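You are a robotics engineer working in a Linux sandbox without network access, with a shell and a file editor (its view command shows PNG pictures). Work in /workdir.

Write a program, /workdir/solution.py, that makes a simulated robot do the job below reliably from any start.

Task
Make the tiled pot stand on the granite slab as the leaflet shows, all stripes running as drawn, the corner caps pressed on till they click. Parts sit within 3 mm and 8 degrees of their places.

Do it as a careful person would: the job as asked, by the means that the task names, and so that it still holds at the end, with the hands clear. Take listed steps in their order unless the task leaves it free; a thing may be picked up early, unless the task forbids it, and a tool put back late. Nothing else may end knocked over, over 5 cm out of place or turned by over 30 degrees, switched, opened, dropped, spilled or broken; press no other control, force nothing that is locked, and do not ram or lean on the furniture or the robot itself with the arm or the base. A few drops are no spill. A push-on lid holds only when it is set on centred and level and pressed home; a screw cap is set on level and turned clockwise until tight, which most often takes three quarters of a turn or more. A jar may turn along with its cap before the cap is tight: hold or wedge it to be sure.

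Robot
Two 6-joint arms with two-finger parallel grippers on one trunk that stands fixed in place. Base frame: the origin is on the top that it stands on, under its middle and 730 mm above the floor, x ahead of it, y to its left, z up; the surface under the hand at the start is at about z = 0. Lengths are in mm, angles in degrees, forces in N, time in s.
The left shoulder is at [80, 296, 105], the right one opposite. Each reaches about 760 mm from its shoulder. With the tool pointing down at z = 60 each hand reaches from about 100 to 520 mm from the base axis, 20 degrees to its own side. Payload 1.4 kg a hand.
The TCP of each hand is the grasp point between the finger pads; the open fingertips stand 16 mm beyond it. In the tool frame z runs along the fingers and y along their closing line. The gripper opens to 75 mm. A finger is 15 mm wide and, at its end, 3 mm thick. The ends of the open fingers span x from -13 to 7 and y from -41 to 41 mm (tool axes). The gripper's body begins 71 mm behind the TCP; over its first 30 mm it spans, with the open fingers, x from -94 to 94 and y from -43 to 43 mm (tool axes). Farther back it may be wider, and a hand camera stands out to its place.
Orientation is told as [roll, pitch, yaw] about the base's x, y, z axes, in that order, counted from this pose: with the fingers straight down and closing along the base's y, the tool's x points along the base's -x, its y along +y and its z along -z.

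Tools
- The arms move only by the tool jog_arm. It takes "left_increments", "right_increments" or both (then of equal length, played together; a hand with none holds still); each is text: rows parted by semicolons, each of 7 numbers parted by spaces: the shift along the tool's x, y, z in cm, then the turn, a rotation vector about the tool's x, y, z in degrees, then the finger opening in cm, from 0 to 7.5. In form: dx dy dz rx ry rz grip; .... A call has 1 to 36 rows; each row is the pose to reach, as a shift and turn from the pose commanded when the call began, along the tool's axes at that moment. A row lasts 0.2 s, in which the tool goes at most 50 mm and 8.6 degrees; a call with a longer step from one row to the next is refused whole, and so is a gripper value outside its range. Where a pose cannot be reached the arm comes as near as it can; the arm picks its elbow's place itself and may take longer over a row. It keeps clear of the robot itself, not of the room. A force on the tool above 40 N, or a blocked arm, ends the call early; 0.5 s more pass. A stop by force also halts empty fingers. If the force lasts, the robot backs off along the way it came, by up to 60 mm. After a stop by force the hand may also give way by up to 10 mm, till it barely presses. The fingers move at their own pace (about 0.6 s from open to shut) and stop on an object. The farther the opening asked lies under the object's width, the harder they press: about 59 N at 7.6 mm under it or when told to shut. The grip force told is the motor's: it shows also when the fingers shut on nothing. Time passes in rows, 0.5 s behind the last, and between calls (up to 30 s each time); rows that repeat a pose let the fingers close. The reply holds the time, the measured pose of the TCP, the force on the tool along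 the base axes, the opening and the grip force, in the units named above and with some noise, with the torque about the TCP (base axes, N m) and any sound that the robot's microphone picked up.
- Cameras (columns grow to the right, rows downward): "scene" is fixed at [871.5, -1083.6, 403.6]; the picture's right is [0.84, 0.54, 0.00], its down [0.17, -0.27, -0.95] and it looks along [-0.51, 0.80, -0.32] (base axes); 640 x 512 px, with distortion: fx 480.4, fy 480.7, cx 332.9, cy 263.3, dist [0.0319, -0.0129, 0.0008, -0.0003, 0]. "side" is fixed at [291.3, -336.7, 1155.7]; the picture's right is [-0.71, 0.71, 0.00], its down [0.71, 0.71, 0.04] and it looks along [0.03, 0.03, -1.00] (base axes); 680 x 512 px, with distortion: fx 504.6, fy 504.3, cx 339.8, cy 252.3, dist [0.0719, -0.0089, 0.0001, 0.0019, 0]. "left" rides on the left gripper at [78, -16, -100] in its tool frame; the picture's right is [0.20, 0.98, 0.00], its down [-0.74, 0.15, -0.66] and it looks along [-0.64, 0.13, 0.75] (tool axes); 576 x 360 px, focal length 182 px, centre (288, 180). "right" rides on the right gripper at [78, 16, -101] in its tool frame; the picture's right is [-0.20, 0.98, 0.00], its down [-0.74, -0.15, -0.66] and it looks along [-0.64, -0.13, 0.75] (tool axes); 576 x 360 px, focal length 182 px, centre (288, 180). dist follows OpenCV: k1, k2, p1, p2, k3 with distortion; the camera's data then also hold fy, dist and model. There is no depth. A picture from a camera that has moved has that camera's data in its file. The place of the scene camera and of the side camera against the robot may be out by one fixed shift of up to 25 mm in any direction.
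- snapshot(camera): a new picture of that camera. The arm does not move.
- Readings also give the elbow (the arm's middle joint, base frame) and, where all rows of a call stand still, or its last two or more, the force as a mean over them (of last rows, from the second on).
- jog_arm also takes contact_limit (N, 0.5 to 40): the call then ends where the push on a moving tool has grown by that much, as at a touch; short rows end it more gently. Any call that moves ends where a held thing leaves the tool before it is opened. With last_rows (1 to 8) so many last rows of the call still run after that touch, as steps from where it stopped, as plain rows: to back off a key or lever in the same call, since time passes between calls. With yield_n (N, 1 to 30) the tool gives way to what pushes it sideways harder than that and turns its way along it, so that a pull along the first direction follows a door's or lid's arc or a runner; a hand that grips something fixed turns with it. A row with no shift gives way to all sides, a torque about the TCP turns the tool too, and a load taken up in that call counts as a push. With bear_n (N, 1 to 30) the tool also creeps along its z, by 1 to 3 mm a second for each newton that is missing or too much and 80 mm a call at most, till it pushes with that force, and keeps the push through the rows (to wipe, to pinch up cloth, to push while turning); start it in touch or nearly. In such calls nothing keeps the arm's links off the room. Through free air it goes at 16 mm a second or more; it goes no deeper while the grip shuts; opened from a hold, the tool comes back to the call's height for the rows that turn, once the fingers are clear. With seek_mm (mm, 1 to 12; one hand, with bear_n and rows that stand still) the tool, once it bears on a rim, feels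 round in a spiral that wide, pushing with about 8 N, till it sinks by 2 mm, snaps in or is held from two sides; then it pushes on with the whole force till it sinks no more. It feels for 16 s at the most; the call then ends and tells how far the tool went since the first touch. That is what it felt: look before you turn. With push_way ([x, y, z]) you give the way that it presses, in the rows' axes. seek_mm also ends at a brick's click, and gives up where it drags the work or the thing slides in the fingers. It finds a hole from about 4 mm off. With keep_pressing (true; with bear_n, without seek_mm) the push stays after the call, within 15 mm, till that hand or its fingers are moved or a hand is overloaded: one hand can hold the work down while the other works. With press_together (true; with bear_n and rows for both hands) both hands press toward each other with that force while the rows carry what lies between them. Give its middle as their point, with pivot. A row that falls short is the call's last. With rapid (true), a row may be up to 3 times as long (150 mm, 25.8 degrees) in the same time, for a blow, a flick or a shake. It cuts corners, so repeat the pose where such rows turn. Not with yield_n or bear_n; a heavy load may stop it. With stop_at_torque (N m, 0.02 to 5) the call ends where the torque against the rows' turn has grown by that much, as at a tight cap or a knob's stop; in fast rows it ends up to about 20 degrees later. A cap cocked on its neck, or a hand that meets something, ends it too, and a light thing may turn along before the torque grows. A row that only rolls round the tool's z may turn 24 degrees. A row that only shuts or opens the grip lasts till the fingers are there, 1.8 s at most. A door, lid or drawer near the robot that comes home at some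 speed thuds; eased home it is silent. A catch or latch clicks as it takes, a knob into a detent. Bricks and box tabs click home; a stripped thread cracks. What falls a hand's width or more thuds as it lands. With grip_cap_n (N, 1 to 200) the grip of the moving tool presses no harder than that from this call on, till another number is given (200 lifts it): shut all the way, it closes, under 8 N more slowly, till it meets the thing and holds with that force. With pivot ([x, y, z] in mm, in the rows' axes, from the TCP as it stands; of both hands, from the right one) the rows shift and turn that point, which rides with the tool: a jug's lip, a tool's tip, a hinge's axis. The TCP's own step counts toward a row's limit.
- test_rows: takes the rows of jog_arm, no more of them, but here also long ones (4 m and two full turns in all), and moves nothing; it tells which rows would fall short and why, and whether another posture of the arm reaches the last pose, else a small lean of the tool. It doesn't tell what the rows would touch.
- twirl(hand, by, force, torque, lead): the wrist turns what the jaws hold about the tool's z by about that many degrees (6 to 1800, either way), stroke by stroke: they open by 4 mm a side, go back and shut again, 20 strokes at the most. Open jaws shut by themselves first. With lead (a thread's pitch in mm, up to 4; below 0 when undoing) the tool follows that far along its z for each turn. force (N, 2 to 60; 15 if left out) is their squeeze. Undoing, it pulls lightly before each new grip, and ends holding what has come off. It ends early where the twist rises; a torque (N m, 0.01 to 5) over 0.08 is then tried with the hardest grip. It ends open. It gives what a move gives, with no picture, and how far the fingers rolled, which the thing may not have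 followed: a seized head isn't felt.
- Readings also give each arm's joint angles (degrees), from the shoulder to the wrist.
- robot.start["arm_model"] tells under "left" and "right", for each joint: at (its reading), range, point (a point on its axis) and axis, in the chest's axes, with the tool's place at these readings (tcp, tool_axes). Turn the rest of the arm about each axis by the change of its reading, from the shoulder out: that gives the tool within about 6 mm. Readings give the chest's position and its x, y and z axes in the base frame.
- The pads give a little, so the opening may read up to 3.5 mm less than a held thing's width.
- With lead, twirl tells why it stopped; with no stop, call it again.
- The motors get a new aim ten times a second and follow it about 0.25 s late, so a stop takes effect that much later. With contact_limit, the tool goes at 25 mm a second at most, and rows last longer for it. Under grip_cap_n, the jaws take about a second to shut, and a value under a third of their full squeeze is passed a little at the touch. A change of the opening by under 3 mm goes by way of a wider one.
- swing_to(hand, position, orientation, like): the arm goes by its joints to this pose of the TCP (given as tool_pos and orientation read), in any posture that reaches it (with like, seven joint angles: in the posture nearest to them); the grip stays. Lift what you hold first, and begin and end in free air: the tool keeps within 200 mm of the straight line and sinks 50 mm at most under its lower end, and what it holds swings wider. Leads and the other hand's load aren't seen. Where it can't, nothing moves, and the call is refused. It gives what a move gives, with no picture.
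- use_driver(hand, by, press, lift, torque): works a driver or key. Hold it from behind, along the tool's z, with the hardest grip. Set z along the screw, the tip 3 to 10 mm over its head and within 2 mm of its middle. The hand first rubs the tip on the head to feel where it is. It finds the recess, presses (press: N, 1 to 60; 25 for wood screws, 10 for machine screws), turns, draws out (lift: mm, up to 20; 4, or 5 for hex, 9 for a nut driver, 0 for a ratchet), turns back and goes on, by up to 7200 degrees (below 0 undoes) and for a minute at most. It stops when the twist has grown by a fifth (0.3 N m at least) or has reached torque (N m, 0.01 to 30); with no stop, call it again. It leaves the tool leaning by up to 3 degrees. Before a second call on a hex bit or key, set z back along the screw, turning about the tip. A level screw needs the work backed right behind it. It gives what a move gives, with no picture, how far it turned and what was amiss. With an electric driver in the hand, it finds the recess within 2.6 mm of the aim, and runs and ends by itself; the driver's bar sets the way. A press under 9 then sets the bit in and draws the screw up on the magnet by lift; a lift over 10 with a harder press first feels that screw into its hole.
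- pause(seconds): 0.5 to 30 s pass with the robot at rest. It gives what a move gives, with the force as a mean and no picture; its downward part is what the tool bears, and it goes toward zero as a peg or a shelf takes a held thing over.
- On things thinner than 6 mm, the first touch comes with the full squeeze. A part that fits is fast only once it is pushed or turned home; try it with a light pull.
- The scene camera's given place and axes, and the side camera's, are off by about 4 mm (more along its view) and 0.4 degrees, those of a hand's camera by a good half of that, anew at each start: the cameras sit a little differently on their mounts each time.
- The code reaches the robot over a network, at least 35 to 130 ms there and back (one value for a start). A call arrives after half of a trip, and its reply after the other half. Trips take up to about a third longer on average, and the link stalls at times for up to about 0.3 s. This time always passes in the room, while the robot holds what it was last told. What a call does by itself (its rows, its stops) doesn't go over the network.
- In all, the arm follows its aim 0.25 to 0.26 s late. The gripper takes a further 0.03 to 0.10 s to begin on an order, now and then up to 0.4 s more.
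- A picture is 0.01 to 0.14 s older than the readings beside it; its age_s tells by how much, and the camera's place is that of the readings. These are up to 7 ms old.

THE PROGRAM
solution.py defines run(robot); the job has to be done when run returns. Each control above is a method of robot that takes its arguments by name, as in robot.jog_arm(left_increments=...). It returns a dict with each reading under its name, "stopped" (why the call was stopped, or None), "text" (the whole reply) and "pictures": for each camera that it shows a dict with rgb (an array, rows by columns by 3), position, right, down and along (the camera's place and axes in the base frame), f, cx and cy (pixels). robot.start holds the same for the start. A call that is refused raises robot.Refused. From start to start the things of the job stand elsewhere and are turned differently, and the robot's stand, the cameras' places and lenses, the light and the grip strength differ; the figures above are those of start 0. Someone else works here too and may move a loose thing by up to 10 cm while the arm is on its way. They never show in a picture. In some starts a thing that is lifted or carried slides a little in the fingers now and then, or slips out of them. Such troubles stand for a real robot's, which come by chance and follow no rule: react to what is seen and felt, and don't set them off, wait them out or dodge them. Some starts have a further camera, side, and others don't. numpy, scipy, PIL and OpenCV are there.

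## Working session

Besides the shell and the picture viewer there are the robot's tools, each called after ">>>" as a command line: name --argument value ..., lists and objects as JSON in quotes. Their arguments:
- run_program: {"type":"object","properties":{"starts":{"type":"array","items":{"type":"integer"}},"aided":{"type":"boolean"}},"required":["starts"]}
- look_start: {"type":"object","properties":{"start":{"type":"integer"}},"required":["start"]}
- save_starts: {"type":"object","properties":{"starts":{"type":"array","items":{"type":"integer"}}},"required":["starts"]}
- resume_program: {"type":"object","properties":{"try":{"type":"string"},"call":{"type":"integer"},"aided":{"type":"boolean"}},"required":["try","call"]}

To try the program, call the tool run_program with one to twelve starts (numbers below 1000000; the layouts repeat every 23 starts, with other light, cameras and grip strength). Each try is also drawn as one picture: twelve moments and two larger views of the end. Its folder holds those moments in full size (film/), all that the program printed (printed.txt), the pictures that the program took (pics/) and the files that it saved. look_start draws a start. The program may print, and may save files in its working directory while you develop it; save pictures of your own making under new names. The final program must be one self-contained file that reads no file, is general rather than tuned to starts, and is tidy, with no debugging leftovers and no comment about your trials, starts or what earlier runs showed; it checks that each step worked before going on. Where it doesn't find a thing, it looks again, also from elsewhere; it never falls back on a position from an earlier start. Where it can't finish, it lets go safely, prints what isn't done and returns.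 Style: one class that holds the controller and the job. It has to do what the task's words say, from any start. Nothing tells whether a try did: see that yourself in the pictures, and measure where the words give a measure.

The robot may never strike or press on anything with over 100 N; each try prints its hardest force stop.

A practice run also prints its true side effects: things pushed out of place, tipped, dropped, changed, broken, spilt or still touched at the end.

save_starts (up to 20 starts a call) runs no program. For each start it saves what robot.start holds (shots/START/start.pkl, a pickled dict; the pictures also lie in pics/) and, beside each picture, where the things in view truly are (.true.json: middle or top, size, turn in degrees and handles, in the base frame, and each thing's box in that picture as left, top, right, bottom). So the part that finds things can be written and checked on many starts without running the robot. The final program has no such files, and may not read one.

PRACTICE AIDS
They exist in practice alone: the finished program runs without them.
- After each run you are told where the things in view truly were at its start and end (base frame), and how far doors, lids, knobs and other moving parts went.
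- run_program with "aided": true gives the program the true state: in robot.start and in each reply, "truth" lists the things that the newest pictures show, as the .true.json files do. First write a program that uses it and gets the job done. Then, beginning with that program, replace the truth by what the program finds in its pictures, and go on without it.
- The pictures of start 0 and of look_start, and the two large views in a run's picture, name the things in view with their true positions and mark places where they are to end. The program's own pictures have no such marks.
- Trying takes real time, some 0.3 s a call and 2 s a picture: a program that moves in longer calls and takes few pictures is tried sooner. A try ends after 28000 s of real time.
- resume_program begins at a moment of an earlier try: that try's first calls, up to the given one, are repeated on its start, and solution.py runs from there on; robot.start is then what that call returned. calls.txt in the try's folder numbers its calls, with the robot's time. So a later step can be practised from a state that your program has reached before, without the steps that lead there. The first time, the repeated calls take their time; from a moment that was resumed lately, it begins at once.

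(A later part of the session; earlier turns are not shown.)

```bash
cd /workdir/dev; cat src/a_head.py src/d_motion.py
```

```text
"""Assembles the tiled pot stand: corner caps, edge strips, centre tile, grey tiles, cream tiles.

Lengths are in mm, angles in degrees.  Poses are 4 x 4 matrices; a part's frame lies in the
middle of its underside, with x along its stripes or its length.
"""
import itertools
from contextlib import suppress
from functools import lru_cache
from types import SimpleNamespace as Record

import cv2
import numpy as np
from scipy.spatial.transform import Rotation

cv2.setNumThreads(1)

# ---------------------------------------------------------------------------- the kit
SLAB_HALF, SLAB_BOTTOM, SLAB_TOP, PIN_TOP = 102.0, 3.0, 16.0, 24.0
PITCH, RIDGE, BEVEL = 52.0, 5.6, 0.6
RIB = ((1.4, 0), (1.4, 2.9), (0, RIDGE))        # half of a rib's section, as (side, height)
BORDER, DOWEL, HOLE_RADIUS = 89.5, 50.0, 3.4
THICKNESS = 11.0
STEPS = ("cap", "strip", "centre", "grey", "cream")
NAMES = {"cap": "corner cap", "strip": "edge strip", "centre": "centre tile",
         "grey": "grey tile", "cream": "cream tile"}
TILES = ("centre", "grey", "cream")
HALF = {"cap": (9.0, 9.0), "strip": (78.0, 9.0), "centre": (24.0, 24.0),
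        "grey": (24.0, 24.0), "cream": (24.0, 24.0)}
# One quarter of the pattern as (x, y, direction); the rest follows by quarter turns.
QUARTER = {"cap": (BORDER, BORDER, 0), "strip": (0, BORDER, 0), "centre": (0, 0, 0),
           "grey": (0, PITCH, 0), "cream": (PITCH, PITCH, 0)}
# The tiles' bands from the middle outward, as (outer limit, brightness).
BANDS = {"centre": ((6.6, .45), (9.8, 1), (15.15, .45), (19.45, 1), (24, .45)),
         "grey": ((2.7, .35), (7.65, .5), (14.6, 1), (18.65, .5), (21.1, .8), (24, .5)),
         "cream": ((3.85, .55), (8.9, 1), (11, .8), (14.55, 1), (20.15, .65), (24, 1))}
TABLE_SHADE = 0.3
# Each kind's range of warmth and of brightness against the table.
COLOURS = {"cap": (0.15, 1, 0.6, 9), "strip": (0.05, 0.5, 0.5, 1.6), "centre": (0, 0.5, 1.2, 9),
           "grey": (-0.12, 0.12, 1.2, 9), "cream": (-0.05, 0.25, 1.4, 9)}
LEAFLET_HALF, LEAFLET_LENGTH, LEAFLET_LEAN, WALL_GAP = 210.0, 297.0, 60.0, 145.0

# ---------------------------------------------------------------------------- the robot
SIDES = {"left": 1, "right": -1}
JOINT_MIN = np.array([-148, -88, 16, -88, 2, -118.0])
JOINT_MAX = np.array([173, 118, 175, 88, 178, 118.0])
FRICTION = np.array([0.25, 0.65, 0.6, 0.55, 0.55, 0.38])     # lag of a sliding joint
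# An arm's model: joint offsets, sag, shift and turn of its foot, shift and turn of its camera.
MODEL = np.array([0.0] * 6 + [0, 0.3, 0.6, 0.45, -0.43, 0] + [0, 0, 0, 0, -0.6, 0] + [0] * 6)
MODEL_SPREAD = np.array([1.5, 1.5, 2, 3, 3, 2, 0.01, 0.15, 0.6, 0.3, 0.2, 0.01,
                         12, 8, 5, 0.5, 0.6, 0.3, 0.7, 0.7, 0.7, 0.3, 0.3, 0.3])
FOLDED = np.array([35, -10, 105, 84, 90, 0.0])
PARKED = np.array([12, -16, 62, 80, 90, 0.0])     # with the hand high above the other's way
UNLIKE = np.array([40, 35, 40, 25, 20, 70])     # changes of the joints that give a fresh view
SCATTER = np.array([8, 35, 35, 10, 10, 25])     # of a detour's polar waypoints
STRETCHED = 70.0                                # elbow angle under which the hand settles late
OPEN = 75.0
CARRY_HEIGHT = 48.0
EASY_REACH, FULL_REACH = 490.0, 830.0           # from a shoulder to a part
RUN_UP = 11.0                                   # from the fingertips to a part that they shove
PATIENCE = 40                                   # steps without a part put in its place
TILTS = (0, 12, -12, 22, -24, 31, -33, 39)      # of the fingers about their closing line
SWING = 38.0                                    # of the fingers to each side, to roll a cap over
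ROLL_LOW, ROLL_HIGH = 7.0, 10.0                 # heights at which it is gripped and let go
DEPTH = {"cap": 7.0, "strip": 6.5, "centre": 5.8, "grey": 5.8, "cream": 5.3}     # of the grip
TIP, TIP_BACK, TIP_FRONT = 16.0, -6.0, 4.5     # the corners with which a finger first touches
FOCUS, MIDDLE, PICTURE = 181.8, np.array([287.5, 179.5]), (360, 576)
# A finger's sections from tip to root as (z, x of its back, x of its front, thickness).
FINGER = ((14, -6.5, 5.7, 2.8), (-13, -27.3, 5.7, 7.7), (-47, -49, 5.7, 22), (-66, -63, 10, 24))
# Balls (x, y, z, radius) that cover upper arm, forearm, wrist and gripper in their frames.
BALLS = tuple(np.array(balls, float) for balls in (
    [(0, 0, z, 48) for z in (0, 66, 132, 198, 264)],
    [(-30, 0, 25, 45)] + [(-60, 0, z, 40) for z in (65, 110, 155, 200)],
    [(0, 0, 0, 44), (0, 0, 74, 42), (-62, 0, 58, 33)],
    [(-44, 0, -125, 38), (35, 0, -118, 22), (80, 0, -106, 24)]
    + [(x, y, -84, 26) for x in (-12, -70) for y in (-24, 24)]))
# The left gripper and an arm's foot with the room that the robot keeps round them.
GUARDED = np.array([(-44, 0, -125, 38), (35, -8, -118, 22), (76, -16, -128, 24)]
                   + [(x, y, -77, 26) for x in (-12, -68) for y in (-43, 0, 43)], float)
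FOOT = np.array([41, 112, 35.0])
FEET = ((0, 0), (60, 300), (60, -300))
MAST = np.array([(0, 0, 110), (-120, 0, 590.0)])
# Balls that cover the mast and the arms' feet.
TRUNK = np.array([(0, 0, 25, 52), (0, 0, 70, 46)]
                 + [(*centre, 42) for centre in np.linspace(*MAST, 13)]
                 + [(60, y, z, 44) for y in (300, -300) for z in (10, 55)], float)

# Colour channels in which an edge is brighter on a known side.
LIGHT, BRASS, ANY = np.full(3, 1 / 3), np.array([0.55, 0, -0.85]), np.zeros(3)


# ---------------------------------------------------------------------------- geometry
def shift(x=0.0, y=0.0, z=0.0):
    pose = np.eye(4)
    pose[:3, 3] = x, y, z
    return pose


def spin(axis, angle):
    """Turn (or array of turns) about coordinate axis 0, 1 or 2."""
    angle = np.radians(angle)
    pose = np.zeros(np.shape(angle) + (4, 4))
    i, j = (axis + 1) % 3, (axis + 2) % 3
    pose[..., axis, axis] = pose[..., 3, 3] = 1
    pose[..., i, i] = pose[..., j, j] = np.cos(angle)
    pose[..., j, i] = np.sin(angle)
    pose[..., i, j] = -pose[..., j, i]
    return pose


def flat(x, y, yaw, z=0.0):
    """A level pose."""
    return shift(x, y, z) @ spin(2, yaw)


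def heading(pose):
    return np.degrees(np.arctan2(pose[..., 1, 0], pose[..., 0, 0]))


def lean(pose):
    """The angle between a frame's z axis and the vertical."""
    return np.degrees(np.arccos(np.clip(pose[2, 2], -1, 1)))


def levelled(pose, z=None):
    return flat(pose[0, 3], pose[1, 3], heading(pose), pose[2, 3] if z is None else z)


def slid(pose, move):
    """A pose at the ends of 40 even steps along a straight move."""
    return np.array([shift(*share) @ pose for share in np.linspace(0, move, 41)])


def from_vector(vector):
    """Pose from a shift and a rotation vector."""
    pose = shift(*vector[:3])
    pose[:3, :3] = cv2.Rodrigues(np.radians(np.array(vector[3:6], float)))[0]
    return pose


def to_vector(pose):
    turn = Rotation.from_matrix(pose[..., :3, :3]).as_rotvec(degrees=True)
    return np.concatenate([pose[..., :3, 3], turn], axis=-1)


def inverse(pose):
    return np.linalg.inv(pose)


def carry(pose, points):
    """Points of a frame (or of an array of frames) in its parent's coordinates."""
    return points @ np.swapaxes(pose[..., :3, :3], -1, -2) + pose[..., None, :3, 3]


def length(vectors):
    return np.sqrt(np.sum(np.square(vectors), axis=-1))


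def box_distance(points, pose, half):
    """Signed distance of points from a box that stands on the xy plane of its frame."""
    out = np.abs(carry(inverse(pose), points) - (0, 0, half[2])) - half
    return length(np.maximum(out, 0)) + np.minimum(out.max(axis=-1), 0)


def segment_distance(points, start, end):
    along = end - start
    part = np.clip(np.sum((points - start) * along, -1) / np.sum(along * along, -1), 0, 1)
    return length(points - start - part[..., None] * along)


def leaflet_distance(points, leaflet):
    """Signed distance from the leaning leaflet and the wall behind it.

    The leaflet's frame lies in the middle of its foot, with x toward the wall.
    """
    x, y, z = np.moveaxis(carry(inverse(leaflet), points), -1, 0)
    slope = np.radians(LEAFLET_LEAN)
    front = z * np.cos(slope) - x * np.sin(slope)
    beside = np.maximum(np.abs(y) - LEAFLET_HALF - 12, z - LEAFLET_LENGTH * np.sin(slope))
    return np.minimum(np.maximum(front, beside), WALL_GAP - x)


def depth_in_hull(points, corners):
    """How far points lie inside the convex hull of the corners, as seen from above."""
    ways = spin(2, np.arange(0, 360, 5.0))[:, :2, 0].T
    return ((np.array(corners) @ ways).max(axis=0) - points[..., :2] @ ways).min(axis=-1)


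def half_size(kind):
    return np.array([*HALF[kind], THICKNESS / 2])


def outline(kind):
    """Points round the underside of a part."""
    x, y = HALF[kind]
    return np.array([(a, b, 0) for a in np.linspace(-x, x, 2 + int(x // 16)) for b in (-y, 0, y)])


def overlap(first, second):
    """Whether two parts claim the same piece of table."""
    return any(box_distance(carry(a.pose, 0.8 * outline(a.kind) + (0, 0, THICKNESS / 2)), b.pose,
                            half_size(b.kind)).min() < 0
               for a, b in ((first, second), (second, first)))


def loose_part(kind, pose, sharpness=0.6, inserted=False, upright=False):
    """A part that is not yet known to be in its place, and how sharply it has been seen.

    An upright strip stands on its narrow side; a rough one lies on the slab, on any side.
    """
    return Record(kind=kind, pose=pose, sharpness=sharpness, inserted=inserted, upright=upright,
                  rough=False, nudges=0)


def width(kind):
    return 2 * HALF[kind][1]


# ---------------------------------------------------------------------------- kinematics
def links(side, q):
    """Frames of upper arm, forearm, wrist and tool for joint angles q, from the shoulder."""
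    q = np.moveaxis(np.asarray(q, float), -1, 0)
    upper = spin(2, -side * q[0]) @ shift(x=20) @ spin(1, q[1])
    fore = upper @ shift(z=264) @ spin(1, q[2])
    wrist = fore @ shift(x=-60, z=245) @ spin(1, q[3])
    tool = (wrist @ shift(z=74) @ spin(0, side * (90 - q[4])) @ spin(2, -side * q[5])
            @ shift(x=44, z=166.3))
    return upper, fore, wrist, tool


def to_polar(q):
    """Joint angles with the three pitch joints told as wrist radius, height and pitch."""
    upper, fore = np.radians(q[..., 1]), np.radians(q[..., 1] + q[..., 2])
    polar = np.array(q, float)
    polar[..., 1] = 264 * np.sin(upper) + 245 * np.sin(fore) - 60 * np.cos(fore)
    polar[..., 2] = 264 * np.cos(upper) + 245 * np.cos(fore) + 60 * np.sin(fore)
    polar[..., 3] = q[..., 1:4].sum(axis=-1)
    return polar


def from_polar(polar):
    """The inverse of to_polar; not a number where the wrist is out of reach."""
    radius, height, fore = polar[..., 1], polar[..., 2], np.hypot(60, 245)
    cosine = (radius ** 2 + height ** 2 - 264 ** 2 - fore ** 2) / (2 * 264 * fore)
    bend = np.arccos(np.where(np.abs(cosine) < 1.01, np.clip(cosine, -1, 1), np.nan))
    q = np.array(polar, float)
    q[..., 1] = np.degrees(np.arctan2(radius, height)
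                           - np.arctan2(fore * np.sin(bend), 264 + fore * np.cos(bend)))
    q[..., 2] = np.degrees(bend + np.arctan2(60, 245))
    q[..., 3] = polar[..., 3] - q[..., 1] - q[..., 2]
    return q


def solve_joints(side, tool):
    """Joint angles for a tool pose that is told from the shoulder."""
    hub = (tool @ shift(x=-44, z=-166.3))[..., :3, 3]
    azimuth = np.degrees(np.arctan2(hub[..., 1], hub[..., 0]))
    axes = spin(2, -azimuth) @ tool
    pitch = np.arctan2(axes[..., 0, 2], axes[..., 2, 2]) % (2 * np.pi)
    return from_polar(np.stack([
        -side * azimuth, length(hub[..., :2]) - 20 - 74 * np.sin(pitch),
        hub[..., 2] - 74 * np.cos(pitch), np.degrees(pitch),
        90 + side * np.degrees(np.arcsin(np.clip(axes[..., 1, 2], -1, 1))),
        -side * np.degrees(np.arctan2(axes[..., 1, 0], axes[..., 1, 1]))], axis=-1))


def joint_room(q):
    """Degrees to the nearest joint limit; negative where out of range or reach."""
    return np.nan_to_num(np.minimum(q - JOINT_MIN, JOINT_MAX - q).min(axis=-1), nan=-99)


def joint_errors(q, model):
    """What the joints truly stand beyond their readings: offsets and sag under weight."""
    pitch = np.radians(np.cumsum(q[..., 1:4], axis=-1))
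    wrist = np.sin(pitch[..., 2])
    fore = np.sin(pitch[..., 1] - 0.24) + 0.3 * wrist
    sag = np.stack([0 * wrist, 1.3 * np.sin(pitch[..., 0]) + fore, fore, wrist,
                    np.cos(np.radians(q[..., 4])) * np.cos(pitch[..., 2]), 0 * wrist], axis=-1)
    return model[:6] + model[6:12] * sag


def camera_mount(side):
    """The nominal pose of a hand's camera in its tool frame."""
    axes = np.array([[0.2029 * side, -0.7385, -0.6429], [0.9792, 0.1531 * side, 0.1332 * side],
                     [0.0, -0.6566, 0.7543]])
    mount = shift(78.14, -16.25 * side, -100.66)
    mount[:3, :3] = Rotation.from_matrix(axes).as_matrix()
    return mount


def shoulder(side):
    return shift(60, 300 * side, 105)


def reached(arm, q):
    """Where the links of an arm truly are when its joints read q."""
    return [arm.base @ frame for frame in links(arm.side, q + joint_errors(q, arm.model))]


def tool_pose(arm, q):
    return reached(arm, q)[3]


def joints_for(arm, pose):
    """The readings at which the tool truly has this pose."""
    true = solve_joints(arm.side, inverse(arm.base) @ pose)
    return true - joint_errors(true - joint_errors(true, arm.model), arm.model)


def hovering(arm, pose):
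    """The posture above a tool pose from which the arm looks before it comes down."""
    high, low = (joints_for(arm, shift(z=z) @ pose) for z in (44, 34))
    return high if joint_room(high) > 1 else low


def set_model(arm, model):
    """Gives an arm a model, and the places of foot and camera that follow from it."""
    arm.model = model
    arm.base = shoulder(arm.side) @ from_vector(model[12:18])
    arm.mount = shift(z=TIP) @ from_vector(model[18:24]) @ shift(z=-TIP) @ arm.finger_mount


def lookout_postures():
    """An even spread of postures from which a hand camera overlooks the table."""
    low, high = (-125, 190, 170, 130, 65, -112), (100, 480, 330, 190, 115, 112)
    postures = from_polar(np.random.default_rng(0).uniform(low, high, (5500, 6)))
    tips = shoulder(1) @ links(1, postures)[3] @ shift(z=TIP)
    return postures[(joint_room(postures) > 3) & (tips[:, 2, 3] > 85)]


def finger_corners(opening):
    """Corners in the tool frame, by finger, section and corner."""
    return np.array([[[(x, sign * (opening / 2 + y), z) for x in (back, front) for y in (0, thick)]
                      for z, back, front, thick in FINGER] for sign in (1, -1)])


def hand_points(opening, held=None):
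    """The corners of the fingers and of what they hold, in the tool frame."""
    load = [] if held is None else [carry(held.pose, outline(held.kind))]
    return np.vstack([finger_corners(opening).reshape(-1, 3), *load])


def arm_balls(arm, q):
    """Centres and radii of the balls that cover an arm but for its fingers."""
< truncated lines 344-549 >
...best] + 0.5 * fine)[:, None], normal, found


def fit_pose(view, prior, samples, spread, reaches=(5, 3, 2, 1.5), start=None):
    """Refines a thing's pose in the camera's frame so that its edges meet the picture's.

    spread is how far the pose may change, along and about the thing's own axes.  Blur moves
    all edges alike toward their dark side; that swell is found along with the pose.
    """
    stiffness = np.diag(1 / np.square(np.r_[spread, 0.1]))
    pose, swell = prior if start is None else start, 0.0
    for reach in reaches:
        edges, pixels, normal, found = find_edges(view, pose, samples, reach)
        if found.sum() < 6:
            return Record(pose=prior, count=0, share=0.0)
        points, pixels, normal = edges[found, :3], pixels[found], normal[found]
        for scale in (reach / 2, reach / 3, reach / 4):
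            seen = carry(pose, points)
            miss = np.sum((project(seen) - pixels) * normal, axis=1) + swell
            slope = np.c_[normal, -np.sum(normal * seen[:, :2], 1) / seen[:, 2]]
            slope = slope * FOCUS / seen[:, 2:] @ pose[:3, :3]
            jacobian = np.c_[slope, np.radians(np.cross(points, slope)), np.ones(len(miss))]
            weighted = jacobian.T / (1 + (miss / scale) ** 2) / 0.5 ** 2
            information = weighted @ jacobian + stiffness
            pull = weighted @ miss + stiffness @ np.r_[to_vector(inverse(prior) @ pose), swell]
            change = -np.linalg.solve(information, pull)
            pose, swell = pose @ from_vector(change), swell + change[6]
    found[found] = np.abs(miss) < 0.8
    view.swell = swell  #dbg
    return Record(pose=pose, count=found.sum(), share=found.mean(), edges=edges, met=found,
                  information=information[:6, :6])


# ---------------------------------------------------------------------------- the job
class PotStandBuilder:
    """Sees through the hand cameras, steers both arms by their joints and does the job."""

    def __init__(self, robot):
        self.robot = robot
        self.arms = [Record(name=name, side=side, finger_mount=camera_mount(side), grip=OPEN,
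                            lag=np.array([FRICTION, FRICTION]), held=None, sights=[], unsure=True)
                     for name, side in SIDES.items()]
        self.clicks = 0                           # caps that have snapped on and stayed on
        self.lost = None                          # where a part last left the fingers
        self.read(robot.start)
        for arm in self.arms:
            set_model(arm, MODEL)
            arm.command = arm.q.copy()
        self.slab = self.leaflet = None
        self.slab_places, self.misfit = [], 0.0
        self.lookouts = lookout_postures()
        self.parts, self.placed = [], []          # loose in the world's frame, in the slab's
        self.slots = [Record(kind=kind, pose=spin(2, turn) @ flat(*place, SLAB_TOP), failures=0)
                      for kind, place in QUARTER.items()
                      for turn in range(0, 1 if kind == "centre" else 360, 90)]
        x, y = np.meshgrid(np.arange(-120.0, 860, 30), np.arange(-990.0, 991, 30))
        self.ground = np.c_[x.ravel(), y.ravel(), np.full(x.size, THICKNESS)]
        self.seen, self.interest = np.zeros(len(self.ground)), np.ones(len(self.ground))
        self.footing = list(FEET)                 # places where there is known to be table
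        self.active, self.failed_picks = self.arms[0], []
        self.fetches = 0                          # picks in a row that have come to nothing

    # ------------------------------------------------------------------------ moving
    def other(self, arm):
        return self.arms[arm is self.arms[0]]

    def read(self, reply):
        """Takes in a reply: postures, openings, a part that has slipped out, clicks."""
        for arm in self.arms:
            tool = shift(*reply[arm.name + "_tool_pos"])
            tool[:3, :3] = Rotation.from_euler(
                "xyz", reply[arm.name + "_orientation"], degrees=True).as_matrix()
            arm.q = solve_joints(arm.side, inverse(shoulder(arm.side)) @ tool @ spin(1, 180))
            arm.angles = list(reply[arm.name + "_joint angles"])
            arm.opening = reply[arm.name + "_gripper_width"]
            arm.force = np.array(reply[arm.name + "_ft_force"])
            if arm.held is not None and arm.opening < arm.held.width - 4:
                debug("LOST", arm.held.kind, arm.opening, tool[:3, 3])  #dbg
                self.lost, arm.held = tool_pose(arm, arm.q) @ arm.held.pose, None
        heard = str(reply.get("heard"))
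        self.clicks += heard.count("snap") - heard.count("pop")
        if reply.get("heard"): debug("heard", heard, self.clicks)  #dbg
        if "leant" in reply.get("text", ""): debug("LEANT", [l for l in reply["text"].split("\n") if "leant" in l], [a.q for a in self.arms])  #dbg
        return reply

    def settle(self, arm):
        """Commands the present posture outright, so that the command is known exactly."""
        arm.command = arm.q.copy()
        tool = shoulder(arm.side) @ links(arm.side, arm.command)[3] @ spin(1, 180)
        turn = Rotation.from_matrix(tool[:3, :3]).as_euler("xyz", degrees=True)
        with suppress(self.robot.Refused):
            reply = self.read(self.robot.swing_to(hand=arm.name, position=tool[:3, 3].tolist(),
                                                  orientation=turn.tolist(), like=arm.angles))
            arm.unsure = bool(reply["stopped"])

    def play(self, arm, postures, grips=None, retreat=True, **options):
        """Commands one posture a row; tells whether all rows were played without a stop.

        Where the robot keeps the arm off itself, the arm goes back a few rows.
        """
        grips = np.full(len(postures), arm.grip) if grips is None else np.array(grips)
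        track = np.vstack([arm.command, postures])
        if len(postures):                          # the first may be too far off for one row
            lead = np.linspace(*track[:2], int(efforts(arm.side, track[:2], 45, 8)[0]) + 2)[1:-1]
            postures, grips = np.vstack([lead, postures]), np.r_[[grips[0]] * len(lead), grips]
        for first in range(0, len(postures), 36):
            batch = postures[first:first + 36]
            steps = to_vector(inverse(links(arm.side, arm.command)[3]) @ links(arm.side, batch)[3])
            rows = np.c_[steps[:, :3] / 10, steps[:, 3:], grips[first:first + 36] / 10]
            text = ";".join(" ".join(f"{value:.4f}" for value in row) for row in rows)
            try:
                reply = self.read(self.robot.jog_arm(**{arm.name + "_increments": text}, **options))
            except self.robot.Refused:
                return False
            if reply["stopped"] or options or any("out of reach" in key for key in reply):
                debug("stopped", arm.name, reply["stopped"], [k + ":" + str(reply[k]) for k in reply if "reach" in k or "seek" in k])  #dbg
                arm.command, arm.unsure = arm.q.copy(), True
                if retreat and "would meet" in reply["text"]:
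                    nearest = np.argmin(length(track - arm.q))
                    self.play(arm, track[nearest::-1][:7], retreat=False)
                return False
            arm.command = batch[-1].copy()
        if track[-12:, 2].min() < STRETCHED and np.ptp(track[-12:, 2]) > 1:
            self.read(self.robot.pause(seconds=1.0))
        return True

    def clearance(self, arm, q, grip=None, held=None, other_q=None):
        """How far an arm in these postures stays from table, leaflet, robot and itself."""
        centres, radii = arm_balls(arm, q)
        grip = arm.grip if grip is None else grip
        floor = np.minimum((centres[..., 2] - radii).min(axis=-1),
                           3 * guard_room(arm.side, q, grip) - 12)
        tips = carry(tool_pose(arm, q), hand_points(grip, held))
        if held is not None:
            bone = centres[..., None, 0, :], centres[..., None, len(BALLS[0]) - 1, :]
            floor = np.minimum(floor, segment_distance(tips, *bone).min(axis=-1) - 40)
        centres = np.concatenate([centres, tips], axis=-2)
        radii = np.r_[radii, np.zeros(tips.shape[-2])]
        other = self.other(arm)
        others, sizes = arm_balls(other, other.q if other_q is None else other_q)
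        others, sizes = np.vstack([others, TRUNK[:, :3]]), np.r_[sizes + 20, TRUNK[:, 3]]
        outer = len(BALLS[0]) + 2
        gaps = length(centres[..., outer:, None, :] - others) - radii[outer:, None] - sizes
        room = np.minimum(floor, gaps.min(axis=(-1, -2)))
        if self.leaflet is not None:
            room = np.minimum(room, (leaflet_distance(centres, self.leaflet) - radii).min(axis=-1))
        return room

    def lowest(self, arm, q):
        """Height of the lowest point of the arm, the fingers and what they hold."""
        tips = carry(tool_pose(arm, q), hand_points(arm.grip, arm.held))
        centres, radii = arm_balls(arm, q)
        return np.minimum(tips[..., 2].min(axis=-1), (centres[..., 2] - radii + 8).min(axis=-1))

    def route(self, arm, goal, margin=20, other_q=None):
        """A free joint path to the goal, drawn in and raised as far as needed, or None."""
        ends = np.array([arm.command, goal])
        margin = min(margin, self.clearance(arm, ends, held=arm.held, other_q=other_q).min() - 2)
        floor = min(CARRY_HEIGHT - 8, self.lowest(arm, ends).min() - 2)
        slack = min(0, joint_room(ends).min() - 0.5)
        ends = to_polar(ends)
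        best = Record(via=ends, path=None, room=-np.inf)
        for via in detours(ends, best):
            path = from_polar(between([ends[0], *via, ends[1]], 24))
            if joint_room(path).min() > slack and self.lowest(arm, path).min() >= floor:
                room = self.clearance(arm, path, held=arm.held, other_q=other_q).min()
                if room >= margin:
                    return path
                if room > best.room:
                    best.via, best.path, best.room = via, path, room
        return best.path if best.room > max(margin - 12, margin / 3) else None

    def follow(self, arm, path):
        """Runs along a joint path; tells whether the arm got to its end."""
        played = self.play(arm, paced(arm.side, path, 36, 7.5))
        miss = to_vector(inverse(tool_pose(arm, arm.q)) @ tool_pose(arm, arm.command))
        if not played or length(miss[:3]) > 20 or length(miss[3:]) > 4:
            debug("follow short", arm.q - path[-1])  #dbg
            arm.unsure = True
            return False
        return True

    def travel(self, arm, goal, margin=20):
        """Moves through free air to a posture; tells whether the arm got there."""
        self.rise(arm, CARRY_HEIGHT - 6, 8)
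        if arm.unsure:
            self.settle(arm)
        path = self.route(arm, goal, margin)
        if path is None: debug("no route", arm.name, arm.command, goal)  #dbg
        there = path is not None and self.follow(arm, path)
        if not there and self.clearance(arm, arm.q, held=arm.held) < 20:
            self.back_off(arm)
        return there

    def back_off(self, arm):
        """Takes an arm that is in a tight place a little way toward more room."""
        goals = arm.q + np.random.default_rng(0).normal(0, 5, (300, 6))
        goals = goals[(joint_room(goals) > 0) & (self.lowest(arm, goals) > self.lowest(arm, arm.q))]
        if len(goals):
            room = self.clearance(arm, np.linspace(arm.q, goals, 4), held=arm.held).sum(axis=0)
            debug("back off", float(self.clearance(arm, arm.q, held=arm.held)), float(room.max() / 4))  #dbg
            self.follow(arm, between([arm.q, goals[room.argmax()]]))

    def lags(self, arm, way):
        """How far the joints trail their commands while they slide in these ways (+1, -1, 0)."""
        return way * arm.lag[(way < 0).astype(int), np.arange(6)]

    def line(self, arm, start, move, step):
        """Postures that carry the tool along a line, as far as its joints allow, led by their lag.

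        They lie step apart, and closer where a joint has far to go.
        """
        path = joints_for(arm, slid(start, move))
        path = path[np.cumprod(joint_room(path) > -1.5, dtype=bool)]
        if len(path) < 2:
            return np.zeros((0, 6))
        slope = np.gradient(path, length(move) / 40, axis=0)
        path += self.lags(arm, np.sign(slope) * (np.abs(slope) > 0.015))
        effort = np.cumsum(np.maximum(1 / step, np.abs(slope).max(axis=1) / 2)) * length(move) / 40
        path = resampled(path, effort, np.linspace(effort[0], effort[-1], int(effort[-1]) + 2))
        return np.clip(path, JOINT_MIN - 1, JOINT_MAX + 1)

    def rise(self, arm, height=CARRY_HEIGHT, slack=1):
        """Lifts straight up till the lowest point of hand and load is at that height."""
        lift = height - self.lowest(arm, arm.q)
        if lift > slack:
            path = self.line(arm, tool_pose(arm, arm.q), (0, 0, lift), 2.5)
            self.play(arm, np.vstack([arm.q, path[:3], path[4:-1:4], path[-1:]]))

    def descend(self, arm, pose, height, push=0.0):
        """Comes down on a pose with every joint sliding a known way, so that its lag is known.

        The run-up lies height above the pose; the command ends push below it.
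        """
        if arm.unsure:
            self.rise(arm)
            self.settle(arm)
        heights = np.r_[np.linspace(height, 0, int(height / 3) + 2), -push]
        path = joints_for(arm, np.array([shift(z=z) @ pose for z in heights]))
        if joint_room(path).min() < -1.5:
            return False
        way = np.where(path[-2] < path[0] - 0.1, -1, 1)
        lag, run_up = self.lags(arm, way), way * np.clip(1.0 - np.abs(path[-2] - path[0]), 0.3, 1)
        tool = tool_pose(arm, arm.q)
        lift = pose[2, 3] + height - tool[2, 3]
        upward = self.line(arm, tool, (0, 0, lift), 5) if lift > 3 else ()
        rows = np.vstack([arm.command, *upward])
        lead = paced(arm.side, between([rows[-1], path[0] - run_up - lag]), 12, 5)
        rows = np.vstack([rows[1:], lead, path[0] - run_up + lag, path[0] - run_up / 2 + lag,
                          path + lag])
        if not self.play(arm, rows):
            return False
        debug("descend", way * (path[-2] - arm.q), arm.lag[(way < 0).astype(int), np.arange(6)], arm.force)  #dbg
        if not push and arm.force[2] < 3.5 and (tool_pose(arm, arm.q) - pose)[2, 3] < 6:
            back = (way < 0).astype(int), np.arange(6)
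            arm.lag[back] = np.clip(arm.lag[back] + 0.55 * way * (path[-2] - arm.q), -0.3, 1.3)
        return True

    def set_grip(self, arm, opening, ease=False):
        """Moves the fingers; with ease, the arm first eases off whatever it presses on."""
        grips = [arm.grip] * 2 * ease + [opening] * 2
        arm.grip = opening
        self.play(arm, np.array([arm.q if ease else arm.command] * len(grips)), grips)
```

```bash
cd /workdir/dev; sed -n 340,552p src/a_head.py
```

```text
def arm_balls(arm, q):
    """Centres and radii of the balls that cover an arm but for its fingers."""
    balls = [part.copy() for part in BALLS]
    balls[3][1:3, 1] = -arm.side * np.array([8, 16])
    centres = [carry(frame, part[:, :3]) for frame, part in zip(reached(arm, q), balls)]
    return np.concatenate(centres, axis=-2), np.concatenate(balls)[:, 3]


def guard_room(side, q, opening):
    """How far a hand stays from its own upper arm, from the arms' feet and from the mast."""
    upper, _, _, tool = links(side, q)
    tips = hand_points(opening)
    centres = carry(tool, np.vstack([GUARDED[:, :3] * (1, side, 1), tips]))
    bone = carry(upper, BALLS[0][[0, -1], :3])
    gaps = [segment_distance(centres, bone[..., :1, :], bone[..., 1:, :]) - 42,
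            segment_distance(centres, *MAST - shoulder(side)[:3, 3]) - 44]
    gaps += [box_distance(centres, shift(0, y, -105), FOOT) for y in (0, -600 * side)]
    return (np.min(gaps, axis=0) - np.r_[GUARDED[:, 3], np.zeros(len(tips))]).min(axis=-1)


def resampled(path, progress, marks):
    """The postures at which the progress along a joint path passes the marks."""
    return np.stack([np.interp(marks, progress, joint) for joint in path.T], axis=1)


def efforts(side, path, step, turn):
    """How many rows of that step and turn each leg of a joint path takes."""
    tools = links(side, path)[3]
    moves = to_vector(inverse(tools[:-1]) @ tools[1:])
    return np.maximum(length(moves[:, :3]) / step, length(moves[:, 3:]) / turn)


def paced(side, path, step, turn):
    """Picks rows from a dense joint path so that the tool starts and stops softly."""
    effort = np.r_[0, np.cumsum(efforts(side, path, step, turn) + 1e-9)]
    speed = np.ones(int(effort[-1] + 3))
    speed[[1, -2]], speed[[0, -1]] = 0.7, 0.3
    return resampled(path, effort, np.cumsum(speed) / speed.sum() * effort[-1])


def between(corners, count=16):
    """A dense path of straight legs through the given corners."""
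    legs = [np.linspace(a, b, count, endpoint=False) for a, b in zip(corners, corners[1:])]
    return np.concatenate(legs + [[corners[-1]]])


def detours(ends, best):
    """Yields pairs of polar waypoints: drawn in and raised, scattered, then near the best yet."""
    for radius, rise, upright in itertools.product((600, 340, 270, 205), (0, 35, 80), (0, 1)):
        via = ends.copy()
        via[:, 1] = np.clip(via[:, 1], 190 * upright, radius)
        if upright:
            via[:, 2:5] = to_polar(FOLDED)[2:5] - (50, 0, 0)
        via[:, 2] += rise
        yield via
    scatters = np.random.default_rng(0).normal(size=(200, 2, 6)) * SCATTER
    for scatter in scatters[:50]:
        yield np.linspace(*ends, 6)[[1, -2]] + (0, 0, 20, 0, 0, 0) + scatter
    for scatter, scale in zip(scatters[50:], itertools.cycle((0.7, 0.35, 0.2))):
        yield best.via + scale * scatter


def finger_skin(opening):
    """Points that lie densely on the fingers' long edges, in the tool frame."""
    corners = finger_corners(opening)
    edges = [np.linspace(corners[:, k], corners[:, k + 1], 5) for k in range(len(FINGER) - 1)]
    return np.reshape(edges, (-1, 3))


def symmetries(kind):
    """The turns that leave a part looking the same."""
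    return spin(2, np.arange(0.0, 360, {"cap": 20, "centre": 90}.get(kind, 180)))


@lru_cache(None)
def grasps(kind):
    """The ways to hold a part: the tool's poses in its frame, and what each one costs."""
    poses, costs = [], []
    yaws = range(0, 360, {"cap": 20, "strip": 180}.get(kind, 90))
    for yaw, tilt, along in itertools.product(yaws, TILTS, (0, 28, -28, 62, -62)):
        if along and kind != "strip":
            continue
        tool = spin(2, yaw) @ spin(1, 180 - tilt)
        anchor = np.clip((TIP_BACK + TIP_FRONT) / 2 + tilt / 7.5, TIP_BACK, TIP_FRONT)
        tips = carry(tool, np.array([(x, 0, TIP) for x in (anchor, TIP_BACK, TIP_FRONT)]))
        height = THICKNESS - DEPTH[kind] - 0.045 * abs(tilt) - tips[:, 2].min()
        poses.append(shift(along - tips[0, 0], -tips[0, 1], height) @ tool)
        costs.append((tilt / 22) ** 2 + (along / 30) ** 2)
    return np.array(poses), np.array(costs)


def rolling_holds(tilts, height):
    """The tool's poses, at these tilts, with a cap's middle between the pads at that height."""
    return shift(z=height) @ spin(1, 180 - np.array(tilts, float)) @ shift(z=2 - TIP)


@lru_cache(None)
def pokes():
    """The ways to set the shut fingertips on the middle of a part, and what each one costs."""
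    tilts = np.outer((20, 35, 46, 53, 58, 62), (1, -1)).ravel()
    ways = list(itertools.product(range(0, 360, 15), (0, *tilts)))
    poses = [shift(z=THICKNESS + FINGER[0][3] * abs(np.sin(np.radians(tilt))))
             @ spin(2, yaw) @ spin(0, tilt) @ spin(1, 180) @ shift(z=-TIP) for yaw, tilt in ways]
    return np.array(poses), np.array([(tilt / 15) ** 2 for _, tilt in ways])


def strokes(kind):
    """Yields the ways to move a part over the table: by a push from beside or a drag on its top.

    Each is (way, offset of the fingertips, their run-up, longest move, cost), in the part's frame.
    """
    strip = kind == "strip"
    for turn, along in itertools.product(range(0, 360, 10), (0, 55, -55) if strip else (0,)):
        way = spin(2, turn)[:3, 0]
        if not strip or abs(way[1]) > 0.7:
            track = (along, 0, THICKNESS / 2) - np.arange(60)[:, None] * way
            start = track[np.argmax(box_distance(track, np.eye(4), half_size(kind)) >= RUN_UP)]
            farthest, cost = (70, 3) if along else (140, 0)
            yield way, shift(*start[:2], 2.5 - THICKNESS), RUN_UP - 3, farthest, cost
        if not along and turn % 30 == 0:
            yield way, np.eye(4), 0, 60, 12


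# ---------------------------------------------------------------------------- pictures
def project(points):
    """Pixels of points in camera coordinates; points behind it land far outside."""
    depth = points[..., 2:]
    return np.where(depth > 5, points[..., :2] / np.maximum(depth, 5) * FOCUS + MIDDLE, -1e3)


def sample(image, pixels):
    """An image's values at fractional pixels."""
    pixels = np.clip(pixels, -1e3, 2e3).astype(np.float32)
    grid = pixels.reshape(len(pixels), -1, 2)
    values = cv2.remap(np.asarray(image, np.float32), grid, None, cv2.INTER_LINEAR)
    return values.reshape(pixels.shape[:-1] + image.shape[2:])


def fill_hull(mask, pixels, value):
    hull = cv2.convexHull(np.clip(pixels, -3e3, 3e3).astype(np.float32))
    cv2.fillConvexPoly(mask, np.round(hull).astype(np.int32), value)


def straight_edge(start, end, dark_side, channel=LIGHT, spacing=3.0):
    """Samples of an edge, one per row: point, tangent, way to its dark side, channel."""
    start, end = np.array(start, float), np.array(end, float)
    count = max(2, int(length(end - start) / spacing) + 1)
    rest = np.r_[(end - start) / length(end - start), dark_side, channel]
    return np.c_[np.linspace(start, end, count), np.tile(rest, (count, 1))]


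def round_edge(centre, radius, angles, outward, channel):
    """Samples of a level arc, laid out like those of a straight edge."""
    way = np.c_[np.cos(angles), np.sin(angles), 0 * angles]
    return np.c_[centre + radius * way, np.cross((0, 0, 1), way), outward * way,
                 np.tile(channel, (len(angles), 1))]


def moved_edges(pose, edges):
    turn = pose[:3, :3].T
    return np.c_[carry(pose, edges[:, :3]), edges[:, 3:6] @ turn, edges[:, 6:9] @ turn,
                 edges[:, 9:]]


def hidden(eye, points, pose, half):
    """Which points a box hides from the eye."""
    local = inverse(pose @ shift(z=THICKNESS / 2))
    start = carry(local, eye[None])
    ray = carry(local, points) - start
    ray[np.abs(ray) < 1e-9] = 1e-9
    near, far = (-half - start) / ray, (half - start) / ray
    enter, leave = np.minimum(near, far).max(axis=1), np.maximum(near, far).min(axis=1)
    return (enter < leave) & (enter < 1) & (leave > 0)


def find_edges(view, pose, edges, reach):
    """Looks across each edge sample for the true edge, up to reach pixels away.

    Returns the samples that can be seen, the pixels found, their normals and whether found.
    """
    points = carry(pose, edges[:, :3])
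    pixels = project(points)
    seen = sample(view.clear, pixels) > 0.99
    if not seen.any():
        return edges[seen], pixels[seen], pixels[seen], seen[seen]
    edges, points, pixels = edges[seen], points[seen], pixels[seen]
    tangent = project(points + 0.1 * edges[:, 3:6] @ pose[:3, :3].T) - pixels
    tangent /= length(tangent)[:, None] + 1e-12
    normal = tangent[:, ::-1] * (-1, 1)
    dark = project(points + 0.1 * edges[:, 6:9] @ pose[:3, :3].T) - pixels
    normal *= np.where(np.sum(dark * normal, 1) < 0, -1, 1)[:, None]
    offsets = np.arange(-reach - 1, reach + 1.01, 0.5)
    track = pixels[:, None] + normal[:, None] * offsets[:, None]
    tracks = track[:, None] + np.array([-0.8, 0, 0.8])[:, None, None] * tangent[:, None, None]
    profile = sample(view.image, tracks).mean(axis=1)
    step = profile[:, :-3] - profile[:, 3:]
    offsets = offsets[:-3] + 0.75
    grey = step.mean(axis=2)
    unsigned = np.sqrt(grey ** 2 + 2 * np.sum((step - grey[..., None]) ** 2, axis=2))
    strength = np.where(edges[:, 9:12].any(axis=1)[:, None],
                        np.einsum("nkc,nc->nk", step, edges[:, 9:12]), unsigned)
    peak = (strength[:, 1:-1] >= strength[:, :-2]) & (strength[:, 1:-1] > strength[:, 2:])
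    rating = peak * strength[:, 1:-1] / (1 + (offsets[1:-1] / reach) ** 2)
    best, rows = rating.argmax(axis=1) + 1, np.arange(len(edges))
    before, top, after = (strength[rows, best + k] for k in (-1, 0, 1))
    fine = np.clip(0.5 * (after - before) / np.maximum(2 * top - before - after, 1e-6), -1, 1)
    found = (rating.max(axis=1) > 0) & (top > 4)
    return edges, pixels + normal * (offsets[best] + 0.5 * fine)[:, None], normal, found


def fit_pose(view, prior, samples, spread, reaches=(5, 3, 2, 1.5), start=None):
```

```bash
cd /workdir/dev; cat src/f_plan.py
```

```text
    # ------------------------------------------------------------------------ planning
    def elbow_room(self, arm, q, grip, ignore=None):
        """How far fingers and gripper stay from the slab and the loose parts."""
        tools = tool_pose(arm, q)
        centres, radii = arm_balls(arm, q)
        points = np.concatenate([carry(tools, finger_skin(grip)), centres], axis=-2)
        radii = np.r_[np.zeros(points.shape[-2] - len(radii)), radii + 3]
        gaps = [box_distance(points, part.pose, half_size(part.kind))
                for part in self.parts if part is not ignore]
        if ignore is None or not self.is_raised(ignore):
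            gaps.append(self.slab_gap(points))
        else:                                          # the part lies on the slab
            bare = box_distance(points, self.slab, np.array([SLAB_HALF, SLAB_HALF, SLAB_TOP / 2]))
            gaps += [bare + 2, points[..., 2] + 2]
            gaps += [box_distance(points, part.pose, half_size(part.kind)) + 2
                     for part in self.on_slab()
                     if not overlap(part, ignore) or part.kind != ignore.kind]
        return (np.min(gaps + [points[..., 2] + 20], axis=0) - radii).min(axis=-1)

    def strain(self, arm, tools):
        """Postures for tool poses, and how awkward each is to reach and to lift from."""
        q = joints_for(arm, tools)
        lifted = joints_for(arm, shift(z=34) @ tools)
        room = np.minimum(joint_room(q), joint_room(lifted))
        stretch = length(tools[..., :2, 3] - arm.base[:2, 3]) / 450
        return q, np.where(room > 2, 8 / np.maximum(room, 2) + stretch ** 2, np.inf)

    def grudge(self, arm, tools):
        """A cost on tool poses near those at which the arm has failed; infinite after three."""
        count = sum(length(to_vector(inverse(tool) @ tools) / (25, 25, 25, 9, 9, 25)) < 1
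                    for tried, tool in self.failed_picks if tried is arm)
        return np.where(count < 3, 25 * count, np.inf)

    def pick_costs(self, arm, part):
        """What each of the part's grasps costs where it lies; infinite where it is barred."""
        poses, costs = grasps(part.kind)
        q, strain = self.strain(arm, part.pose @ poses)
        costs = costs + strain + (np.inf if part.upright else 0)
        able = np.isfinite(costs)
        if able.any():
            grip = width(part.kind) + 7
            room = self.clearance(arm, q[able], grip, other_q=PARKED)
            near = self.elbow_room(arm, q[able], grip, part)
            costs[able] += np.where((room > 2) & (near > 1),
                                    20 / np.maximum(room, 2) + 6 / np.maximum(near, 1), np.inf)
        return costs

    def slot_costs(self, arm, kind, poses):
        """For each grasp the cost of its best free slot, with that slot and the part's turn."""
        slots = [slot for slot in self.slots if slot.kind == kind]
        turns = symmetries(kind)
        places = np.array([slot.pose @ turns for slot in slots]).reshape(-1, 4, 4)
        q, costs = self.strain(arm, self.slab @ places[:, None] @ poses)
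        costs += 1.5 * np.repeat([slot.failures for slot in slots], len(turns))[:, None]
        tilt = -np.degrees(np.arcsin(poses[:, 2, 0]))
        costs[:, (tilt > 35) | (tilt < -29) | (np.abs(poses[:, 0, 3]) > 45)] = np.inf
        if kind == "grey":
            costs += 2 * np.abs(poses[:, 1, 1])      # the fingers have more room along the stripes
        able = np.isfinite(costs)
        if able.any():
            room = self.clearance(arm, q[able], width(kind), other_q=PARKED)
            costs[able] += np.where(room > 8, 40 / np.maximum(room, 8), np.inf)
        best = costs.argmin(axis=0)
        return costs.min(axis=0), [(slots[index // len(turns)], places[index]) for index in best]

    def free_spot(self, arm, kind, holds):
        """The best free place on the table at which the arm can have these holds on a part."""
        middle = self.ground[(self.seen > 0.3) & (self.ground[:, 0] > 100)
                             & (self.inland(self.ground) > 15)]
        yaws = np.arange(0, 360, 30)
        spots = np.reshape([flat(x, y, yaw) for x, y, _ in middle for yaw in yaws], (-1, 4, 4))
        q, costs = self.strain(arm, spots[:, None] @ np.array(holds))
        costs = costs.mean(axis=1)
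        spots, q, costs = (one[np.isfinite(costs)] for one in (spots, q, costs))
        gap = self.table_room(kind, spots)
        spots, q, costs = (one[gap > 12] for one in (spots, q, costs + 60 / np.maximum(gap, 12)))
        onward = 30 + length(spots[:, :3, 3] - self.slab[:3, 3]) / 30
        poses, own = grasps(kind)
        for taker in self.arms:
            ending = own + self.slot_costs(taker, kind, poses)[0]
            chosen = np.argsort(ending)[:54 if kind == "cap" else 12]
            for index in chosen[np.isfinite(ending[chosen])]:
                strain = self.strain(taker, spots @ poses[index])[1]
                onward = np.minimum(onward, ending[index] + strain)
        for index in np.argsort(costs + onward)[:200]:
            if (self.clearance(arm, q[index], width(kind), other_q=PARKED).min() > 5
                    and self.elbow_room(arm, q[index], width(kind) + 14).min() > 3):
                return spots[index]
        return None

    def table_room(self, kind, spots, ignore=None):
        """How far a part at these spots would lie from everything else."""
        points = carry(spots, outline(kind) + (0, 0, THICKNESS / 2))
        gaps = [box_distance(points, part.pose, half_size(part.kind))
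                for part in self.parts if part is not ignore]
        gaps += [length(points[..., :2] - foot) - 120 for foot in FEET]
        gaps += [self.slab_gap(points) - 5, leaflet_distance(points, self.leaflet) - 30]
        return np.minimum(np.min(gaps, axis=(0, -1)), 40)

    def has_route(self, arm, tool):
        """Whether the arm can get above this tool pose once the other is out of its way."""
        return self.route(arm, hovering(arm, tool), other_q=PARKED) is not None

    def choose_pick(self, kind):
        """The best (arm, part, grasp): straight to a slot if it can be, else by the table."""
        poses, options = grasps(kind)[0], []
        for arm in self.arms:
            ending = self.slot_costs(arm, kind, poses)[0]
            for part in self.loose(kind):
                costs = self.pick_costs(arm, part) + (arm is not self.active)
                costs += np.where(np.isfinite(ending), ending, 50)
                costs += self.grudge(arm, part.pose @ poses)
                costs -= 100 * self.is_raised(part)    # one that lies on the slab is in the way
                options += [(costs[index], arm, part, poses[index], np.isfinite(ending[index]))
                            for index in np.argsort(costs)[:8] if np.isfinite(costs[index])]
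        for cost, arm, part, grasp, direct in sorted(options, key=lambda option: option[0])[:16]:
            direct &= not part.rough
            if ((direct or self.free_spot(arm, kind, [grasp]) is not None)
                    and self.has_route(arm, part.pose @ grasp)):
                debug("choose", kind, arm.name, part.pose[:2, 3], "tilt", float(180 - lean(grasp)), float(cost))  #dbg
                return arm, part, grasp
        return None

    def poke_costs(self, arm, part, offset=np.eye(4), move=(0, 0, 0)):
        """What each way costs of setting the shut fingertips at a part and sliding them."""
        poses, costs = pokes()
        start, leeway = levelled(part.pose) @ offset @ poses, 8 if self.is_raised(part) else 3
        for tools in (start, shift(*move) @ start):
            q, strain = self.strain(arm, tools)
            costs = costs + strain / 2 + np.nan_to_num(np.maximum(48 - q[:, 2], 0)) / 2.5
            able = np.isfinite(costs)
            if not able.any():
                return costs
            room = self.clearance(arm, q[able], 0, other_q=PARKED)
            room = np.minimum(room, self.elbow_room(arm, q[able], 0, part) + leeway)
            costs[able] += np.where(room > 1, 10 / np.maximum(room, 1), np.inf)
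        return costs + self.grudge(arm, start)

    def awkwardness(self, part, spots):
        """How ill a part would lie at these spots: far off, beside the robot or crowded."""
        places = spots[..., :3, 3]
        far = np.maximum(self.reach_to(places) - EASY_REACH, 0)
        back = np.maximum(200 - places[..., 0], 0) + 4 * np.maximum(-self.inland(places), 0)
        crowded = 40 - self.table_room(part.kind, spots, part)
        return far * (1 + far / 120) / 5 + back / 8 + crowded / 4

    def shoves(self, part):
        """Yields (cost, offset, move) for the pushes and drags that leave a part lying better."""
        if part.upright:                               # a drag across its top tips it over
            for move in np.outer((28, -28), part.pose[:3, 1]):
                cost = self.awkwardness(part, (shift(*move) @ part.pose)[None])[0]
                yield cost - 100, shift(z=width(part.kind) - THICKNESS), move
            return
        lying, shares = levelled(part.pose, 0), np.linspace(0, 1, 15)[:, None]
        for way, offset, run_up, farthest, cost in strokes(part.kind):
            if run_up and self.is_raised(part):
                continue
            way = lying[:3, :3] @ way
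            moves = shares * way * farthest
            spots = np.array([shift(*move) @ lying for move in moves])
            room = self.table_room(part.kind, spots, part)
            costs = self.awkwardness(part, spots) + length(moves) / 30
            costs[np.minimum.accumulate(room) < min(room[0], 2) - 2] += 20
            best = 3 + np.argmin(costs[3:])
            if costs[best] < costs[0] + 3:
                yield cost + costs[best] - costs[0], offset, moves[best] + run_up * way

    def choose_shove(self, parts):
        """The best (arm, part, poke, move) to bring a part to where it can be grasped, or None."""
        options, poses = [], pokes()[0]
        for part in parts:
            for cost, offset, move in self.shoves(part):
                skin = carry(offset @ poses, finger_skin(0))
                gap = box_distance(skin, np.eye(4), half_size(part.kind)).min(axis=1)
                for arm in self.arms:
                    costs = (self.poke_costs(arm, part, offset, move) / 2 + cost
                             + np.maximum(4 - gap, 0))
                    options += [(costs[index], arm, part, offset @ poses[index], move)
                                for index in np.argsort(costs)[:2] if np.isfinite(costs[index])]
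        for _, arm, part, poke, move in sorted(options, key=lambda option: option[0])[:60]:
            tool = levelled(part.pose) @ poke
            room = self.clearance(arm, joints_for(arm, slid(tool, move)), 0, other_q=PARKED)
            if room.min() > 0 and self.has_route(arm, tool):
                return arm, part, poke, move
        return None
```

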